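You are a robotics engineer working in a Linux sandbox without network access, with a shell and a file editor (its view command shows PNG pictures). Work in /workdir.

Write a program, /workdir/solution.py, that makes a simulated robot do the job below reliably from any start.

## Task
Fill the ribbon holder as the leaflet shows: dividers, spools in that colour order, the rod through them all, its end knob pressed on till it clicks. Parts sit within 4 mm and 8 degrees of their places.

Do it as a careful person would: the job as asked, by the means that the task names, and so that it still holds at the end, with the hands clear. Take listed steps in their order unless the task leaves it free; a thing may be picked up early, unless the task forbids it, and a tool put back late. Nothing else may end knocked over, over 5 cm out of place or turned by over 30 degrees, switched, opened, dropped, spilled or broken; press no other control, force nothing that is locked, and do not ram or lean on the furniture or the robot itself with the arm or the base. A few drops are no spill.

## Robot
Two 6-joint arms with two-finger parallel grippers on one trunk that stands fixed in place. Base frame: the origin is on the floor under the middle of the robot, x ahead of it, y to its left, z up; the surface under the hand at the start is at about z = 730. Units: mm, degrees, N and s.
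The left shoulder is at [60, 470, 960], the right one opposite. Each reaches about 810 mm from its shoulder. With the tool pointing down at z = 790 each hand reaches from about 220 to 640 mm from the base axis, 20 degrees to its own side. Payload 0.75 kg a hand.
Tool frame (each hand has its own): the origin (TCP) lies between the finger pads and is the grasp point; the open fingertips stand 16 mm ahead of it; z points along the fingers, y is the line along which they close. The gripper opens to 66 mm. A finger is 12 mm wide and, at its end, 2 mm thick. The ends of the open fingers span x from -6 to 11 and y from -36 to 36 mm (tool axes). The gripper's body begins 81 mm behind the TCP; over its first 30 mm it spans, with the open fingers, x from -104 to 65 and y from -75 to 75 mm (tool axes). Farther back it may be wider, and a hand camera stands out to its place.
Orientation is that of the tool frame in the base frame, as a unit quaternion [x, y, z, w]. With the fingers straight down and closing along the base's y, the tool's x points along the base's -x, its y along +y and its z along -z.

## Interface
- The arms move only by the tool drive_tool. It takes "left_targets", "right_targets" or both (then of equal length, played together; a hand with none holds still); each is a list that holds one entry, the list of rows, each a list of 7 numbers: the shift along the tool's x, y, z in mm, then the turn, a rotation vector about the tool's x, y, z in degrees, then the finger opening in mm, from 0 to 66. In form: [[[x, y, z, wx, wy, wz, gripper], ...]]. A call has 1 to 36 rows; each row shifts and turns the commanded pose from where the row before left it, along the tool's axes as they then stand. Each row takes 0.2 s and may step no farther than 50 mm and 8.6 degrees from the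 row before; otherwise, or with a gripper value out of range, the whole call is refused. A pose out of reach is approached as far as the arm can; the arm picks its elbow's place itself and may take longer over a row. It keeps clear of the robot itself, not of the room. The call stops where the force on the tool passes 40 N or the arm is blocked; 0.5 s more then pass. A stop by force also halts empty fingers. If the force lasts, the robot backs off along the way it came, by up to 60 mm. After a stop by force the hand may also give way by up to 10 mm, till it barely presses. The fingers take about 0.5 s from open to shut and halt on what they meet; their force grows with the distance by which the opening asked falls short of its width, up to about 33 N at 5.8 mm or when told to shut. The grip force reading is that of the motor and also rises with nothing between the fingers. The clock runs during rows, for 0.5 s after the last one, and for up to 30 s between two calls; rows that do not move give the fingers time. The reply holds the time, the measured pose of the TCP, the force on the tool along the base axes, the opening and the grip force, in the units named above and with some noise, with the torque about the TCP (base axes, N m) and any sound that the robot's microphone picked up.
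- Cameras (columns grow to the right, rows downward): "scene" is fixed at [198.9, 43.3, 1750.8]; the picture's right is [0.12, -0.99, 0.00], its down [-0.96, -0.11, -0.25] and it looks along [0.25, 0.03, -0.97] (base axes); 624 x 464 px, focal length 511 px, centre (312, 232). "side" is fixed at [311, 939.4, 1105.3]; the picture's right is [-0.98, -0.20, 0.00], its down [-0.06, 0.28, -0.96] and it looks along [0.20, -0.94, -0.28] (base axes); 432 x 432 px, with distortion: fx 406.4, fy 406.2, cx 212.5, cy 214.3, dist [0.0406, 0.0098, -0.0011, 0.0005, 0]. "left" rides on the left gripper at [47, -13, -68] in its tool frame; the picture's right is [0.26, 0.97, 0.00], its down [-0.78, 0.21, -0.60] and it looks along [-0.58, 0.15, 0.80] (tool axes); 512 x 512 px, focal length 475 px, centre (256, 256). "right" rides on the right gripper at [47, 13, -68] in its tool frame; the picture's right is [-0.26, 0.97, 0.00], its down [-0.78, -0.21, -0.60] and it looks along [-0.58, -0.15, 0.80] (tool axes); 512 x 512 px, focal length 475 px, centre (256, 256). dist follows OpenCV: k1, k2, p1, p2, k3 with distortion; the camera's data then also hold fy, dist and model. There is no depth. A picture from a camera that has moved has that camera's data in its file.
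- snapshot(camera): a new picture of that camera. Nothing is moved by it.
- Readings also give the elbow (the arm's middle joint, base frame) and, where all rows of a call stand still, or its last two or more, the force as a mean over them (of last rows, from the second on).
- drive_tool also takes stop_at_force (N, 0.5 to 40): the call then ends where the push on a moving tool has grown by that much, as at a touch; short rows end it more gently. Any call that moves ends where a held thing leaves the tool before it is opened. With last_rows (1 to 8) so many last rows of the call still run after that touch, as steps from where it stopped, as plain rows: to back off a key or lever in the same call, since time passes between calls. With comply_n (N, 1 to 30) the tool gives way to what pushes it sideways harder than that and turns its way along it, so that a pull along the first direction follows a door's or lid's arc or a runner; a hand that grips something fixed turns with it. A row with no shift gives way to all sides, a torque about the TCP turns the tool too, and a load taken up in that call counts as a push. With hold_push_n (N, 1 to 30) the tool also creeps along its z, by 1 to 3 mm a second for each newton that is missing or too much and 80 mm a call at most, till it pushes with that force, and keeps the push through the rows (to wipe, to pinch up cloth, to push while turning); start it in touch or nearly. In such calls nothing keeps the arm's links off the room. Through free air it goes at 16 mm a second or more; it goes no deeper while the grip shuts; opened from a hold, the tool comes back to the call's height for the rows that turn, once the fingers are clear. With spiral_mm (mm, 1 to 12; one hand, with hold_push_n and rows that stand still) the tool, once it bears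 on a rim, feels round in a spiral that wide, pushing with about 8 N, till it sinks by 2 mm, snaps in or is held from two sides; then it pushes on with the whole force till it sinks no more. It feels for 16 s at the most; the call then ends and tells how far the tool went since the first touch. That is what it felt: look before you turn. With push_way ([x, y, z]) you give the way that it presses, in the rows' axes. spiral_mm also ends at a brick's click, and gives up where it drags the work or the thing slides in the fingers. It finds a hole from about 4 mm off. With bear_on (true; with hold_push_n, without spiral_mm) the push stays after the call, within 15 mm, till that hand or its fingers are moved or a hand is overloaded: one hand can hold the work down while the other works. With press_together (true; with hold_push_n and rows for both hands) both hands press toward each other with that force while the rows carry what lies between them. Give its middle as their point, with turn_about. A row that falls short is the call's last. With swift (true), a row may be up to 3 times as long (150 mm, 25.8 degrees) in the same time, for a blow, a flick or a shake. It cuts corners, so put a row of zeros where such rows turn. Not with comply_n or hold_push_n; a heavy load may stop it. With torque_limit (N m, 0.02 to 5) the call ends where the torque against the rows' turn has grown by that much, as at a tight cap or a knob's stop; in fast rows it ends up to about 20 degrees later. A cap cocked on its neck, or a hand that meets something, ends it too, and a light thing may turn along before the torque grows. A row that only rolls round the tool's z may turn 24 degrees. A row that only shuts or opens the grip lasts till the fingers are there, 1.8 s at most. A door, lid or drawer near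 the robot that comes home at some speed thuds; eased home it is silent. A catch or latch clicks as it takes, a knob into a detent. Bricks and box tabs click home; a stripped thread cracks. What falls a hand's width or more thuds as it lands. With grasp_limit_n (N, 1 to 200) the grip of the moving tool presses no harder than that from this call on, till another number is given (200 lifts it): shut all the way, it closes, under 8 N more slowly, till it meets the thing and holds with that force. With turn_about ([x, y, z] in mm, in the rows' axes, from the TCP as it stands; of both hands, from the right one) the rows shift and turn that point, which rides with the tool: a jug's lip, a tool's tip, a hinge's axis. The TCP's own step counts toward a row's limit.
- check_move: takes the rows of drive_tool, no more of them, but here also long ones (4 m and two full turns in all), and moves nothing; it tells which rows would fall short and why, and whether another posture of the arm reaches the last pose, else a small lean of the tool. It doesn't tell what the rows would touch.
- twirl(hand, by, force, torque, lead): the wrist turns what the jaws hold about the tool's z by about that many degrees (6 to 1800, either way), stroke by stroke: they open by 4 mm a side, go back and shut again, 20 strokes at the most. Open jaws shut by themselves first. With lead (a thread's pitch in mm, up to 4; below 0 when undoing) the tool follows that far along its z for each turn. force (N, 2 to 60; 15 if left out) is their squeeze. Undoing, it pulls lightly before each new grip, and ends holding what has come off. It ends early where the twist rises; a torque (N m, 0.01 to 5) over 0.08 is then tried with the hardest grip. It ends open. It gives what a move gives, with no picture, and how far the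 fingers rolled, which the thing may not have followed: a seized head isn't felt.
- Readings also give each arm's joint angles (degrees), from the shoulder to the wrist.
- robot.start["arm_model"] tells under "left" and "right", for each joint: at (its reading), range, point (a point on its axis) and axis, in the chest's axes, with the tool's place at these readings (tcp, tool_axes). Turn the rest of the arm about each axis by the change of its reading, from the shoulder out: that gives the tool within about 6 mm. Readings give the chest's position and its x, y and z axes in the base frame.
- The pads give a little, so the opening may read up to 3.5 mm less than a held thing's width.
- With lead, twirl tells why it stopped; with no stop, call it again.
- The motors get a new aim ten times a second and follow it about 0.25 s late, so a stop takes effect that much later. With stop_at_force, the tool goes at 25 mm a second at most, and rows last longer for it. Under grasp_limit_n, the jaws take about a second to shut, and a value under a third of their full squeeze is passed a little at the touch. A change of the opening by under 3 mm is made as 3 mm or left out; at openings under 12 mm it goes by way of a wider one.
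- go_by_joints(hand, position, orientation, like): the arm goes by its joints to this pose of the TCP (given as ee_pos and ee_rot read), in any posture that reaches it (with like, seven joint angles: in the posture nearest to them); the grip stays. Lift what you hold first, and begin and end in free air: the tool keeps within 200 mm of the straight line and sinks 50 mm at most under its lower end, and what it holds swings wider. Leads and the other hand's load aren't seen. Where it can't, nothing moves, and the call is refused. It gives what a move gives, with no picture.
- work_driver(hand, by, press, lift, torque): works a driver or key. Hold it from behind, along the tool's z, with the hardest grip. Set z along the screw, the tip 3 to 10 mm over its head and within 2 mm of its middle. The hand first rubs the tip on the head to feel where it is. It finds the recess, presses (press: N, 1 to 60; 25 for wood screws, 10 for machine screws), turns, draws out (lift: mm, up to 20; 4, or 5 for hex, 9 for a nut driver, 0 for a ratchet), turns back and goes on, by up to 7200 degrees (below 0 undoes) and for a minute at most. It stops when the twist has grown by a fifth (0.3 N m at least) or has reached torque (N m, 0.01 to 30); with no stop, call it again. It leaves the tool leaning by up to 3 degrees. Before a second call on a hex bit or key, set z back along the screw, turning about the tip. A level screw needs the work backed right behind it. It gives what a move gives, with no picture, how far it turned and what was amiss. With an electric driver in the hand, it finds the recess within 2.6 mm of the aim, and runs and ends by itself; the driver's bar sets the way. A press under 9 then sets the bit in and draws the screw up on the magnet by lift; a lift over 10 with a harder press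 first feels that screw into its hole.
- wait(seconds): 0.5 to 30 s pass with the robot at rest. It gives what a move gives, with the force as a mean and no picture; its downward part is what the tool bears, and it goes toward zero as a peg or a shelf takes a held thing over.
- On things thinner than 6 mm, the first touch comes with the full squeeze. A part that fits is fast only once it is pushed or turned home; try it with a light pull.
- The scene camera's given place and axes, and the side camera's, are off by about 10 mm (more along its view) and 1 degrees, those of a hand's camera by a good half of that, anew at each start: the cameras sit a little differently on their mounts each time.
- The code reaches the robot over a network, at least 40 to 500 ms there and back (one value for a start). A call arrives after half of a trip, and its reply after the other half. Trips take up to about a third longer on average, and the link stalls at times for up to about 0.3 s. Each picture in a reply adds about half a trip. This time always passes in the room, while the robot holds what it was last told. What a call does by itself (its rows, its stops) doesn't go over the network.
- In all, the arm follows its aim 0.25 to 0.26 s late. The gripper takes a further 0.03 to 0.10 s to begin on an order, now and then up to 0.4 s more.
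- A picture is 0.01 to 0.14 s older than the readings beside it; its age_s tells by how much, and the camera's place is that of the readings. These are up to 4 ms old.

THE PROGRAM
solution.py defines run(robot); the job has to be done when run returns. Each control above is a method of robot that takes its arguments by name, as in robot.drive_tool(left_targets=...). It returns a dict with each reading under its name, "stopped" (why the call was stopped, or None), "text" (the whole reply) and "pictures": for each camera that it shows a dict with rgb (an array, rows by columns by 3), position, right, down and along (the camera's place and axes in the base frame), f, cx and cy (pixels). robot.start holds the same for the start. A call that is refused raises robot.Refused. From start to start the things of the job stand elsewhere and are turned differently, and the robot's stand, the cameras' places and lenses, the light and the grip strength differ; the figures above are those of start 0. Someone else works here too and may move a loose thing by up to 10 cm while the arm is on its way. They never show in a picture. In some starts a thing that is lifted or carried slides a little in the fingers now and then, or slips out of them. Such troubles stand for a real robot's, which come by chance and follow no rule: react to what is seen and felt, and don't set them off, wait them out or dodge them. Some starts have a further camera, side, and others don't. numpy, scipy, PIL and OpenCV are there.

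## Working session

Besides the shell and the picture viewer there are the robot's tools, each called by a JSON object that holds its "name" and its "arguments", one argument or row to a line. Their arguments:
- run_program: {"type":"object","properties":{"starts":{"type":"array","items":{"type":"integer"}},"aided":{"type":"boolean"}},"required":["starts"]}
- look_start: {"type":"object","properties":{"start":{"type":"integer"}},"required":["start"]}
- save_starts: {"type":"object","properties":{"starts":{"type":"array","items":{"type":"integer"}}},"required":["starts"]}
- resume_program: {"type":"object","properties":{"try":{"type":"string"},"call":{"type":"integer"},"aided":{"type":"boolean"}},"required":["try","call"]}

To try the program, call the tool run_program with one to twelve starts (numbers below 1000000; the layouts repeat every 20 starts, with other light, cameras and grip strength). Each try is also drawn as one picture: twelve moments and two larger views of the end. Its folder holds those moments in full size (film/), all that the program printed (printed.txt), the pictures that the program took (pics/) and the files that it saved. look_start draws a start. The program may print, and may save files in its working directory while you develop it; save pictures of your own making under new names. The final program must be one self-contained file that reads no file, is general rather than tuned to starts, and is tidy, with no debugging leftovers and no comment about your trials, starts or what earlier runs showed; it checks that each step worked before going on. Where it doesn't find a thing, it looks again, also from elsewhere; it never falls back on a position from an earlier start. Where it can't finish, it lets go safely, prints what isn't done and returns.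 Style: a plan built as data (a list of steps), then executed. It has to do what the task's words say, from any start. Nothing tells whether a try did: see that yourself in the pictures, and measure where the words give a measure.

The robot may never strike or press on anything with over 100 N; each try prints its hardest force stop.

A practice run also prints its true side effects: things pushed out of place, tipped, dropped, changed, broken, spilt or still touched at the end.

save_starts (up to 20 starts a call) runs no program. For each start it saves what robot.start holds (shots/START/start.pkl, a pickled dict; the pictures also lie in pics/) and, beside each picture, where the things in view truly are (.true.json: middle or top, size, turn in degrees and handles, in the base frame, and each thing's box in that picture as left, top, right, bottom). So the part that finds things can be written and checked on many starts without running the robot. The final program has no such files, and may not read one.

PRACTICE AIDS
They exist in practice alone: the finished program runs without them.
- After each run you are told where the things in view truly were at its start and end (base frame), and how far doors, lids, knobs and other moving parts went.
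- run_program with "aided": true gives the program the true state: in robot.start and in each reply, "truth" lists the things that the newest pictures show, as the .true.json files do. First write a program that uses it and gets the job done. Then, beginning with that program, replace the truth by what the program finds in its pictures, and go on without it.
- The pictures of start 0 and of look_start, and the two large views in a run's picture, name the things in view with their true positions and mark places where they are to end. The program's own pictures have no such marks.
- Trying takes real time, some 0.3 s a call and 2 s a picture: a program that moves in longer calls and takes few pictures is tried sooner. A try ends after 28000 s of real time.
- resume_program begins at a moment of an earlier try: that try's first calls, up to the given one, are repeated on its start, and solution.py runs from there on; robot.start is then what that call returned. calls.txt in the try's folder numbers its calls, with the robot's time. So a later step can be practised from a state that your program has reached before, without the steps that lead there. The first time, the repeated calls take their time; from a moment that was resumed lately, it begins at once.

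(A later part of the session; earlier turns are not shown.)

```bash
cd /workdir && wc -l src/* && cat src/1_shapes.py src/2_vision.py
```

```text
  276 src/1_shapes.py
  262 src/2_vision.py
  278 src/3_arm.py
  325 src/4_bench.py
  236 src/5_handling.py
  370 src/6_job.py
 1747 total
"""Fill the ribbon holder: dividers, spools, rod and end knob.

Everything is placed in the bench frame, whose origin is the middle of the mat on
the work board (x away from the robot, y to the left, z up). Units: mm, degrees, N.
Poses are 4x4 matrices. Parts are found by fitting their edges to pictures.
"""
import functools
import itertools
from collections import deque, namedtuple

import cv2
import numpy as np
from numpy.linalg import inv, norm
from scipy.spatial.transform import Rotation


class Trouble(Exception):
    """A step did not work out."""


# ------------------------------------------------------------------ poses

def frame(rotation, position):
    pose = np.eye(4)
    pose[:3, :3] = Rotation.from_matrix(rotation).as_matrix()
    pose[:3, 3] = position
    return pose


def shift(x=0.0, y=0.0, z=0.0):
    pose = np.eye(4)
    pose[:3, 3] = x, y, z
    return pose


def turn(x=0.0, y=0.0, z=0.0):
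    pose = np.eye(4)
    pose[:3, :3] = cv2.Rodrigues(np.radians([x, y, z], dtype=float))[0]
    return pose


def carry(pose, points):
    return np.asarray(points, float) @ pose[:3, :3].T + pose[:3, 3]


def twist(to, start):
    """Shift and rotation vector, in outer axes, that lead from one pose to another."""
    spin = Rotation.from_matrix(to[:3, :3] @ start[:3, :3].T).as_rotvec(degrees=True)
    return np.r_[to[:3, 3] - start[:3, 3], spin]


def nudge(pose, step, pivot=None):
    """The pose after a twist about a pivot (by default its own origin)."""
    pivot = pose[:3, 3] if pivot is None else pivot
    return shift(*(pivot + step[:3])) @ turn(*step[3:]) @ shift(*-pivot) @ pose


def unit(vectors):
    return vectors / (norm(vectors, axis=-1, keepdims=True) + 1e-12)


# ------------------------------------------------------------------ shapes

class Shape:
    """Edges to look for in pictures, and convex solids that hide them."""

    SPACING = 1.0

    def __init__(self):
        self.strokes, self.solids, self.drums, self.corners = [], [], [], []

    def line(self, a, b, drawn=True):
        a, b = np.array(a, float), np.array(b, float)
        count = max(1, round(norm(b - a) / self.SPACING) - 1)
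        share = (np.arange(count)[:, None] + 1) / (count + 1)
        self.strokes.append((a + share * (b - a), np.tile(unit(b - a), (count, 1)), np.zeros((count, 3)), drawn))

    def loop(self, corners):
        for a, b in zip(corners, np.roll(corners, 1, axis=0)):
            self.line(a, b)

    def ring(self, centre, radius, axis=1, flush=True):
        """A circle. One that lies flush in a face is of no use when that face is seen at a graze."""
        angle = np.arange(0, 2 * np.pi, self.SPACING / radius)[:, None]
        u, v = np.eye(3)[(axis + 1) % 3], np.eye(3)[(axis + 2) % 3]
        self.strokes.append((centre + radius * (np.cos(angle) * u + np.sin(angle) * v),
                             np.cos(angle) * v - np.sin(angle) * u, np.tile(flush * np.eye(3)[axis], (len(angle), 1)), True))

    def prism(self, outline, axis, low, high, edged=True):
        near, far = (np.insert(np.array(outline, float), axis, end, 1) for end in (low, high))
        way = np.eye(3)[axis]
        normals = np.vstack([unit(np.cross(np.roll(near, -1, 0) - near, way)), way, way])
        anchors = np.vstack([near, near[:1], far[:1]])
        normals *= np.sign(((anchors - (near + far).mean(0) / 2) * normals).sum(1))[:, None]
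        self.solids.append((normals, (normals * anchors).sum(1)))
        self.corners += [near, far]
        for i in range(len(near) if edged else 0):
            for a, b in ((near[i], near[i - 1]), (far[i], far[i - 1]), (near[i], far[i])):
                self.line(a, b, drawn=False)

    def box(self, x, y, z):
        self.prism([(x[0], y[0]), (x[1], y[0]), (x[1], y[1]), (x[0], y[1])], 2, *z)

    def drum(self, radius, low, high, axis=1, rims=()):
        angle = np.arange(20) * np.pi / 10
        self.prism(radius * np.c_[np.cos(angle), np.sin(angle)], axis, low, high, edged=False)
        way = np.eye(3)[axis]
        self.drums.append((way, radius, np.arange(low + 1, high - 0.5, self.SPACING)))
        for place, rim in rims:
            self.ring(way * place, rim, axis, flush=rim < 0.9 * radius)

    def finish(self):
        """Drop the edges that lie inside the shape or between flush faces."""
        points, ways, faces = (np.vstack([stroke[k] for stroke in self.strokes]) for k in range(3))
        drawn = np.concatenate([np.full(len(stroke[0]), stroke[3]) for stroke in self.strokes])
        u = unit(np.cross(ways, [0.31, 0.57, 0.76]))[:, None]
        angle = np.arange(36)[:, None] * np.pi / 18
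        probes = points[:, None] + 0.1 * (np.cos(angle) * u + np.sin(angle) * np.cross(ways[:, None], u))
        inside = np.zeros(probes.shape[:2], bool)
        for normals, offsets in self.solids:
            inside |= (probes @ normals.T <= offsets + 1e-6).all(-1)
        filled = inside.sum(1)
        keep = drawn | ((abs(filled - 18) > 1) & (filled < 35))
        self.points, self.ways, self.faces = points[keep], ways[keep], faces[keep]
        self.corners = np.vstack(self.corners or [self.points])
        self.middle = (self.corners.min(0) + self.corners.max(0)) / 2
        self.radius = norm(self.corners - self.middle, axis=1).max()
        return self

    def edges(self, eye):
        """Points on the edges and their directions, with the outlines of round faces."""
        plain = abs((unit(eye - self.points) * self.faces).sum(1)) >= 0.22 * self.faces.sum(1)
        points, ways = [self.points[plain]], [self.ways[plain]]
        for way, radius, places in self.drums:
            out = eye - way * (eye @ way)
            ratio = min(radius / norm(out), 0.99)
            for side in (-1, 1):
                offset = ratio * unit(out) + side * np.sqrt(1 - ratio ** 2) * np.cross(way, unit(out))
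                points.append(places[:, None] * way + radius * offset)
                ways.append(np.tile(way, (len(places), 1)))
        return np.vstack(points), np.vstack(ways)

    def meets(self, points, margins):
        """Whether any of these points comes within its margin of the shape."""
        near = norm(points - self.middle, axis=1) < self.radius + margins
        return near.any() and any(((points[near] @ normals.T - offsets).max(1) < margins[near]).any()
                                  for normals, offsets in self.solids)

    def hides(self, eye, points):
        rays = points - eye
        hidden = np.zeros(len(points), bool)
        near = np.flatnonzero(norm(np.cross(unit(rays), self.middle - eye), axis=1) < self.radius)
        for normals, offsets in self.solids if len(near) else ():
            slope = rays[near] @ normals.T + 1e-12
            reach = (offsets - 0.08 - normals @ eye) / slope
            hidden[near] |= np.where(slope < 0, reach, 0).max(1) < np.where(slope > 0, reach, 1).min(1)
        return hidden


BOARD_X, BOARD_Y = (-215.2, 133.5), (-360, 360)
MAT_X, MAT_Y, MAT_TOP = 65.4, 105, 0.8
HOLDER_END, HOLDER_WALL, HOLDER_FLOOR, HOLDER_SIDE, HOLDER_TOP = 76, 7.9, 8, 25.8, 53
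HOLE_HEIGHT = 35.1
GROOVES = (42, 14, -14, -42)
BAYS = (56, 28, 0, -28, -56)
RACK_X, RACK_SLOTS = 40, (-190, -230, -270, -310)
RAILS_X, RAILS_Y = -110, (-330, -70)
STAND_X, STAND_Y, STAND_HEIGHT = -130, 200, 18.5
DIVIDER_HEIGHT = 41
SPOOL_RADIUS, SPOOL_HALF = 26.8, 9
ROD_SHAFT, ROD_TIP = 142, 164
KNOB_RADIUS, KNOB_HEIGHT = 10.8, 18  # the rod's head is as large
KNOB_LIP = 4.2  # how far from home the knob's catch begins
FINGER_END = 16


def board_shape():
    """The work board with its mat, divider rack, spool rails and rod stand."""
    shape = Shape()
    (x0, x1), (y0, y1) = BOARD_X, BOARD_Y
    shape.loop([(x0, y0, 0), (x1, y0, 0), (x1, y1, 0), (x0, y1, 0)])
    shape.loop([(x * MAT_X, y * MAT_Y, MAT_TOP) for x, y in ((-1, -1), (1, -1), (1, 1), (-1, 1))])
    ends = [RACK_SLOTS[0] + 15] + [y + gap for y in RACK_SLOTS for gap in (2.8, -2.8)] + [RACK_SLOTS[-1] - 15]
    for side in (-1, 1):
        for high, low in zip(ends[::2], ends[1::2]):
            shape.box((RACK_X + side * 14, RACK_X + side * 26), (low, high), (0, 13.8))
        shape.box((RAILS_X + side * 19.2, RAILS_X + side * 28.8), RAILS_Y, (0, 6.3))
        for y in (STAND_Y - 50, STAND_Y + 50):
            shape.box((STAND_X + side * 5.2, STAND_X + side * 15), (y - 4, y + 4), (0, 20))
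    return shape.finish()


def holder_shape():
    """Origin under its middle; the rod runs along y and enters at the +y end."""
    shape = Shape()
    inner = HOLDER_END - HOLDER_WALL
    ends = [inner] + [y + gap for y in GROOVES for gap in (2.6, -2.6)] + [-inner]
    for side, hole in ((1, 5.4), (-1, 3.6)):
        faces = sorted([side * inner, side * HOLDER_END])
        shape.prism([(-36, 0), (36, 0), (36, 47.9), (0, HOLDER_TOP), (-36, 47.9)], 1, *faces)
        for y in faces:
            shape.ring((0, y, HOLE_HEIGHT), hole)
        shape.box((side * 31.9, side * 36), (-inner, inner), (0, HOLDER_SIDE))
        for high, low in zip(ends[::2], ends[1::2]):
            shape.box((side * 28, side * 31.9), (low, high), (HOLDER_FLOOR, HOLDER_SIDE))
    shape.box((-31.9, 31.9), (-inner, inner), (0, HOLDER_FLOOR))
    return shape.finish()


def divider_shape():
    """Origin in the middle of its lower edge; its faces look along y."""
    shape = Shape()
    top = DIVIDER_HEIGHT - 0.3
    shape.prism([(-30.9, 0), (30.9, 0), (30.9, 29.7), (20, top), (-20, top), (-30.9, 29.7)], 1, -1.95, 1.95)
    for y in (-1.95, 1.95):
        shape.ring((0, y, 26.8), 6.2)
    return shape.finish()


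def spool_shape():
    """Origin in its middle; its axis is y."""
    shape = Shape()
    shape.drum(25.8, -7.9, 7.9)
    for side in (-1, 1):
        face = side * SPOOL_HALF
        rims = [(face, rim) for rim in (SPOOL_RADIUS, 22.9, 15, 7.9)] + [(side * 7.9, SPOOL_RADIUS)]
        shape.drum(SPOOL_RADIUS, *sorted([side * 7.9, face]), rims=rims)
    return shape.finish()


def rod_shape():
    """Origin under its head; the tip points along -y."""
    shape = Shape()
    shape.drum(11, 1.5, 16, rims=[(0.4, 10.6), (16.5, 10.7)])
    shape.drum(4.5, -ROD_SHAFT + 1, 1.5)
    shape.drum(2.9, -ROD_TIP + 2, -ROD_SHAFT - 1, rims=[(-ROD_TIP + 1, 2.2)])
    return shape.finish()


def knob_shape():
    """Origin at the mouth of its hole; the dome looks along z."""
    shape = Shape()
    shape.drum(KNOB_RADIUS, 0, 16.7, axis=2, rims=[(-0.1, 3.4), (0.2, 10.7), (16.7, 10.72)])
    return shape.finish()


def finger_corner(opening, side, back, near, outer):
    """A corner of a finger's cross-section, so far back from its end (tool frame)."""
    x = 5.05 + 0.19 * back if near else -5.05 - 0.358 * back
    y = opening / 2 + 0.1 * back + outer * (1.85 + 0.347 * back)
    return np.array([x, side * y, FINGER_END - back])


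def fingers_shape(opening):
    """The edges of both fingers that stand out against the background."""
    shape = Shape()
    for side in (-1, 1):
        shape.line(finger_corner(opening, side, 0, False, 0), finger_corner(opening, side, 0, True, 0))
        for near in (False, True):
            shape.line(*(finger_corner(opening, side, back, near, near) for back in (0, 50)))
    return shape.finish()


@functools.cache
def hand_points(opening):
    """Points that outline the fingers, their slide and what stands out on both sides of it (tool frame)."""
    fingers = itertools.product((-1, 1), range(0, 67, 6), (0, 1), (0, 1))
    slide = itertools.product(range(-33, 34, 11), range(-75, 76, 15), (-78, -110))
    camera = itertools.product((40, 52, 65), range(-28, 29, 14), (-64, -84))
    housing = itertools.product(range(-104, -40, 12), range(-24, 25, 12), (-88, -125))
    return np.array([*(finger_corner(opening, *corner) for corner in fingers), *slide, *camera, *housing], float)


BOARD, HOLDER, DIVIDER = board_shape(), holder_shape(), divider_shape()
SPOOL, ROD, KNOB = spool_shape(), rod_shape(), knob_shape()


# ------------------------------------------------------------------ pictures

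class Picture:
    """A camera's picture, ready for edge searches."""

    BINS = 8

    def __init__(self, shot):
        self.rgb = np.ascontiguousarray(shot["rgb"])
        self.given = frame(np.array([shot["right"], shot["down"], shot["along"]], float).T, shot["position"])
        self.focal = np.array([shot["f"], shot.get("fy", shot["f"])], float)
        self.centre = np.array([shot["cx"], shot["cy"]], float) - 0.5
        if shot.get("dist") is not None:
            lens = np.array([[self.focal[0], 0, self.centre[0]], [0, self.focal[1], self.centre[1]], [0, 0, 1]])
            self.rgb = cv2.undistort(self.rgb, lens, np.array(shot["dist"], float))
        self.size = np.array(self.rgb.shape[1::-1])
        gain = 185 / max(np.percentile(self.rgb.max(2), 85), 60)
        self.light = cv2.GaussianBlur((self.rgb * np.float32(gain)) ** 2, (0, 0), 0.8)
        self.covered = np.zeros(self.rgb.shape[:2], np.uint8)
        self.camera = self.given
        self.distances = None

    def project(self, points):
        local = carry(inv(self.camera), points)
        return local[..., :2] / np.maximum(local[..., 2:], 4) * self.focal + self.centre

    def on_level(self, pixels, height):
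        """Where the rays through these pixels meet a level plane."""
        flat = (np.asarray(pixels, float) - self.centre) / self.focal
        rays = np.concatenate([flat, np.ones_like(flat[..., :1])], -1) @ self.camera[:3, :3].T
        return self.camera[:3, 3] + rays * (height - self.camera[2, 3]) / np.minimum(rays[..., 2:], -1e-6)

    def cover(self, points):
        """Keep the outline of these points out of later searches."""
        hull = cv2.convexHull(self.project(points).round().astype(np.int32))
        cv2.polylines(cv2.fillConvexPoly(self.covered, hull, 1), [hull], True, 1, 9)

    def cover_fingers(self, mount, opening):
        self.camera = mount
        for side in (-1, 1):
            self.cover([finger_corner(opening, side, *k) for k in itertools.product((0, 62), (0, 1), (0, 1))])

    def shows(self, pixels):
        spot = np.clip(pixels, 0, self.size - 1).round().astype(int)
        inside = ((pixels > 3) & (pixels < self.size - 4)).all(-1)
        return inside & (self.covered[spot[..., 1], spot[..., 0]] == 0)

    def edge_distances(self):
        """For each direction, every pixel's distance from the nearest edge that runs that way."""
        if self.distances is None:
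            smooth = cv2.GaussianBlur(np.sqrt(self.light), (0, 0), 0.8)
            dx, dy = cv2.Sobel(smooth, -1, 1, 0), cv2.Sobel(smooth, -1, 0, 1)
            best = (dx ** 2 + dy ** 2).argmax(2)[..., None]
            dx, dy = (np.take_along_axis(d, best, 2)[..., 0] for d in (dx, dy))
            edge = cv2.Canny(dx.astype(np.int16), dy.astype(np.int16), 20, 36, L2gradient=True) > 0
            edge &= self.covered == 0
            way = np.arctan2(dy, dx) / np.pi * self.BINS
            self.distances = np.array([
                cv2.distanceTransform(
                    np.uint8(~(edge & (abs((way - k + self.BINS / 2) % self.BINS - self.BINS / 2) < 0.95))),
                    cv2.DIST_L2, 3)
                for k in range(self.BINS)])
        return self.distances

    def find_edges(self, pixels, normals, reach):
        """Offsets along the normals to the likeliest edges, and how clear these are."""
        steps = np.arange(-reach - 1.5, reach + 1.6, 0.5)
        profile = 0
        for along in (-2, -1, 0, 1, 2):
            spots = pixels[:, None] + steps[:, None] * normals[:, None] + along * normals[:, None, ::-1] * [1, -1]
            profile = profile + cv2.remap(self.light, np.float32(spots), None, cv2.INTER_LINEAR,
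                                          borderMode=cv2.BORDER_REPLICATE) / 5
        slope = norm(profile[:, 4:] - profile[:, :-4], axis=2)
        contrast = norm(np.sqrt(profile[:, 5:-1]) - np.sqrt(profile[:, 1:-5]), axis=2)
        before, peak, after, steps = slope[:, :-2], slope[:, 1:-1], slope[:, 2:], steps[3:-3]
        merit = ((peak >= before) & (peak > after)) * np.minimum(contrast, 35) * np.exp(-(steps / reach) ** 2)
        pick = np.arange(len(pixels)), merit.argmax(1)
        bend = np.minimum(before[pick] - 2 * peak[pick] + after[pick], -1e-6)
        offsets = steps[pick[1]] + 0.25 * np.clip((before[pick] - after[pick]) / bend, -1, 1)
        return offsets, np.clip((contrast[pick] - 5) / 14, 0, 1) * (merit[pick] > 0)


class Thing:
    """A shape at a pose, with the doubt about that pose.

    The doubt is given along and about the axes of the hinge, by default the bench's at the thing's origin.
    A thing that rides on another moves with it.
    """

    def __init__(self, name, shape, pose, doubt=(0, 0, 0, 0, 0, 0), hinge=None, rides_on=None):
        self.name, self.shape, self.pose = name, shape, pose
        self.doubt, self.hinge, self.rides_on = np.array(doubt, float), hinge, rides_on
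        self.seen = 0
        self.support = 0.0

    def copy(self, pose=None, doubt=None):
        return Thing(self.name, self.shape, self.pose if pose is None else pose,
                     self.doubt if doubt is None else doubt, self.hinge, self.rides_on)

    def spread(self):
        """The twists that unit errors give, and the point that they turn about."""
        hinge = shift(*self.pose[:3, 3]) if self.hinge is None else self.hinge
        return (np.kron(np.eye(2), hinge[:3, :3]) * self.doubt)[:, self.doubt > 0], hinge[:3, 3]


class Fit:
    """Moves the camera and the things, each within its doubt, till their edges match a picture.

    The camera's doubt is a matrix that takes independent unit errors to a twist about the pivot.
    The things passed in are not changed: the fitted copies are in `things`. Screens only hide.
    """

    NOISE = 0.8
    STRIDE = 6

    def __init__(self, picture, camera, things, spread=None, pivot=None, screens=()):
        self.picture, self.screens = picture, screens
        self.things = [thing.copy() for thing in things]
        self.starts = [camera] + [thing.pose for thing in things]
        own = np.zeros((6, 0)) if spread is None else spread, camera[:3, 3] if pivot is None else pivot
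        self.spreads, self.pivots = zip(own, *(thing.spread() for thing in things))
        self.moves = np.array([[False] + [mover is None or mover.name in (thing.name, thing.rides_on) for thing in things]
                               for mover in [None, *things]])
        ends = np.cumsum([0] + [spread.shape[1] for spread in self.spreads])
        self.blocks = [slice(a, b) for a, b in zip(ends, ends[1:])]
        self.errors = np.zeros(ends[-1])
        self.covariance = np.eye(ends[-1])
        self.random = np.random.default_rng(0)
        self.place()
        self.sample()
        if len(self.points) >= 8:
            self.solve()

    def solve(self):
        loose = [k for k in range(1, len(self.blocks)) if self.sway(k, self.moves[k, self.owners]) > 4]
        firm = ~self.moves[loose].any(0)[self.owners]
        self.search(0, firm if firm.sum() > 120 else np.ones_like(firm))
        for k in loose:
            self.search(k, self.moves[k, self.owners])
        for reach in (6, 4, 3, 2):
            self.refine(reach)

    def place(self):
        steps = [nudge(np.eye(4), spread @ self.errors[block], pivot)
                 for spread, block, pivot in zip(self.spreads, self.blocks, self.pivots)]
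        self.camera = self.picture.camera = steps[0] @ self.starts[0]
        for k, thing in enumerate(self.things, 1):
            thing.pose = self.starts[k]
            for mover in np.flatnonzero(self.moves[:, k])[:0:-1]:
                thing.pose = steps[mover] @ thing.pose

    def sample(self):
        """Choose evenly spaced edge points that the camera can see."""
        picture, eye = self.picture, self.camera[:3, 3]
        found = []
        for k, thing in enumerate(self.things, 1):
            points, ways = thing.shape.edges(carry(inv(thing.pose), eye))
            points = carry(thing.pose, points)
            pixels = picture.project(points)
            along = picture.project(points + Shape.SPACING * ways @ thing.pose[:3, :3].T) - pixels
            keep = np.arange(len(points)) * 0.618034 % 1 < norm(along, axis=1) / self.STRIDE
            keep &= picture.shows(pixels) & ((points - eye) @ self.camera[:3, 2] > 15)
            found.append((points[keep], unit(along[keep])[:, ::-1] * [-1, 1], np.full(keep.sum(), k)))
        points, normals, owners = (np.concatenate(column) for column in zip(*found))
        clear = np.ones(len(points), bool)
        for thing in (*self.things, *self.screens):
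            back = inv(thing.pose)
            clear[clear] = ~thing.shape.hides(carry(back, eye), carry(back, points[clear]))
        self.points, self.normals, self.owners = points[clear], normals[clear], owners[clear]

    def slopes(self, k, chosen):
        """How far the chosen edges move across themselves for each unit error of block k."""
        points = self.points[chosen]
        local = carry(inv(self.camera), points)
        across = self.normals[chosen] * self.picture.focal / local[:, 2:]
        pull = np.c_[across, -(across * local[:, :2]).sum(1) / local[:, 2]] @ self.camera[:3, :3].T
        rows = np.c_[pull, np.radians(np.cross(points - self.pivots[k], pull))] @ self.spreads[k]
        return rows if k else -rows

    def sway(self, k, chosen):
        return np.sqrt((self.slopes(k, chosen) ** 2).sum(1).mean()) if chosen.sum() >= 8 else 0.0

    def search(self, k, chosen):
        """Coarse-to-fine random search over block k, scored by nearness to the picture's edges."""
        sway = self.sway(k, chosen)
        if sway < 2:
            return
        chosen = self.random.permutation(np.flatnonzero(chosen))[:220]
        _, gains, modes = np.linalg.svd(self.slopes(k, chosen) / np.sqrt(len(chosen)), full_matrices=False)
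        modes, gains = modes[gains > 0.3], gains[gains > 0.3]
        distances = self.picture.edge_distances()
        normals = self.normals[chosen]
        bins = np.round(np.arctan2(normals[:, 1], normals[:, 0]) / np.pi * Picture.BINS).astype(int) % Picture.BINS
        arms = self.points[chosen] - self.pivots[k]
        now = self.errors[self.blocks[k]]

        def score(trials, blur):
            steps = trials @ modes @ self.spreads[k].T * (1 if k else -1)
            spins = Rotation.from_rotvec(steps[:, 3:], degrees=True).as_matrix()
            pixels = self.picture.project(arms @ spins.transpose(0, 2, 1) + (steps[:, :3] + self.pivots[k])[:, None])
            spot = np.clip(pixels, 0, self.picture.size - 1).round().astype(int)
            match = 1 / (1 + (distances[bins, spot[..., 1], spot[..., 0]] / blur) ** 2)
            match = np.where(self.picture.shows(pixels), match, 0.3).mean(1)
            return match - 0.003 * ((now + trials @ modes) ** 2).sum(1)

        blur = max(2.0, sway / 4)
        trials = 1.3 * self.random.standard_normal((int(min(120 * sway, 3000)), len(gains)))
        trials[0] = 0
        while True:
            trials = trials[np.argsort(-score(trials, blur))]
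            if blur < 1.6:
                break
            seeds = []
            while len(trials) and len(seeds) < (16 if blur > 3 else 6):
                seeds.append(trials[0])
                trials = trials[norm((trials - trials[0]) * gains, axis=1) > blur]
            scatter = self.random.standard_normal((60, len(seeds), len(gains))) * np.minimum(0.6 * blur / gains, 0.7)
            scatter[0] = 0
            trials = (np.array(seeds) + scatter).reshape(-1, len(gains))
            blur *= 0.65
        self.errors[self.blocks[k]] = now + trials[0] @ modes
        self.place()
        self.sample()

    def refine(self, reach):
        """One round of robust least squares on the edges found within reach."""
        if len(self.points) < 8:
            return
        offsets, clarity = self.picture.find_edges(self.picture.project(self.points), self.normals, reach)
        rows = np.zeros((len(offsets), len(self.errors)))
        for k, block in enumerate(self.blocks):
            chosen = self.moves[k, self.owners]
            rows[chosen, block] = self.slopes(k, chosen)
        step = np.zeros(len(self.errors))
        for width in (0.6, 0.4, 0.25):
            weights = clarity / (1 + ((offsets - rows @ step) / (width * reach)) ** 2) / (self.NOISE * reach / 2) ** 2
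            self.covariance = inv(rows.T @ (rows * weights[:, None]) + np.eye(len(step)))
            step = self.covariance @ (rows.T @ (weights * offsets) - self.errors)
        leeway = np.clip(0.33 * self.picture.focal[0] / norm(self.points - self.camera[:3, 3], axis=1), 1, 1.7)
        matched = np.minimum(2 * clarity, 1) * (abs(offsets - rows @ step) < leeway)
        for k, thing in enumerate(self.things, 1):
            thing.seen = int((self.owners == k).sum())
            thing.support = matched[self.owners == k].sum() / max(thing.seen, 1)
        self.errors += step
        self.place()
        if reach > 2:
            self.sample()

    @property
    def matches(self):
        return sum(thing.seen * thing.support for thing in self.things)

    @property
    def support(self):
        return self.matches / max(sum(thing.seen for thing in self.things), 1)

    def camera_error(self):
        """The camera's unit errors as fitted, and a square root of what doubt about them is left."""
        block = self.blocks[0]
        return self.errors[block], np.linalg.cholesky(self.covariance[block, block])
```

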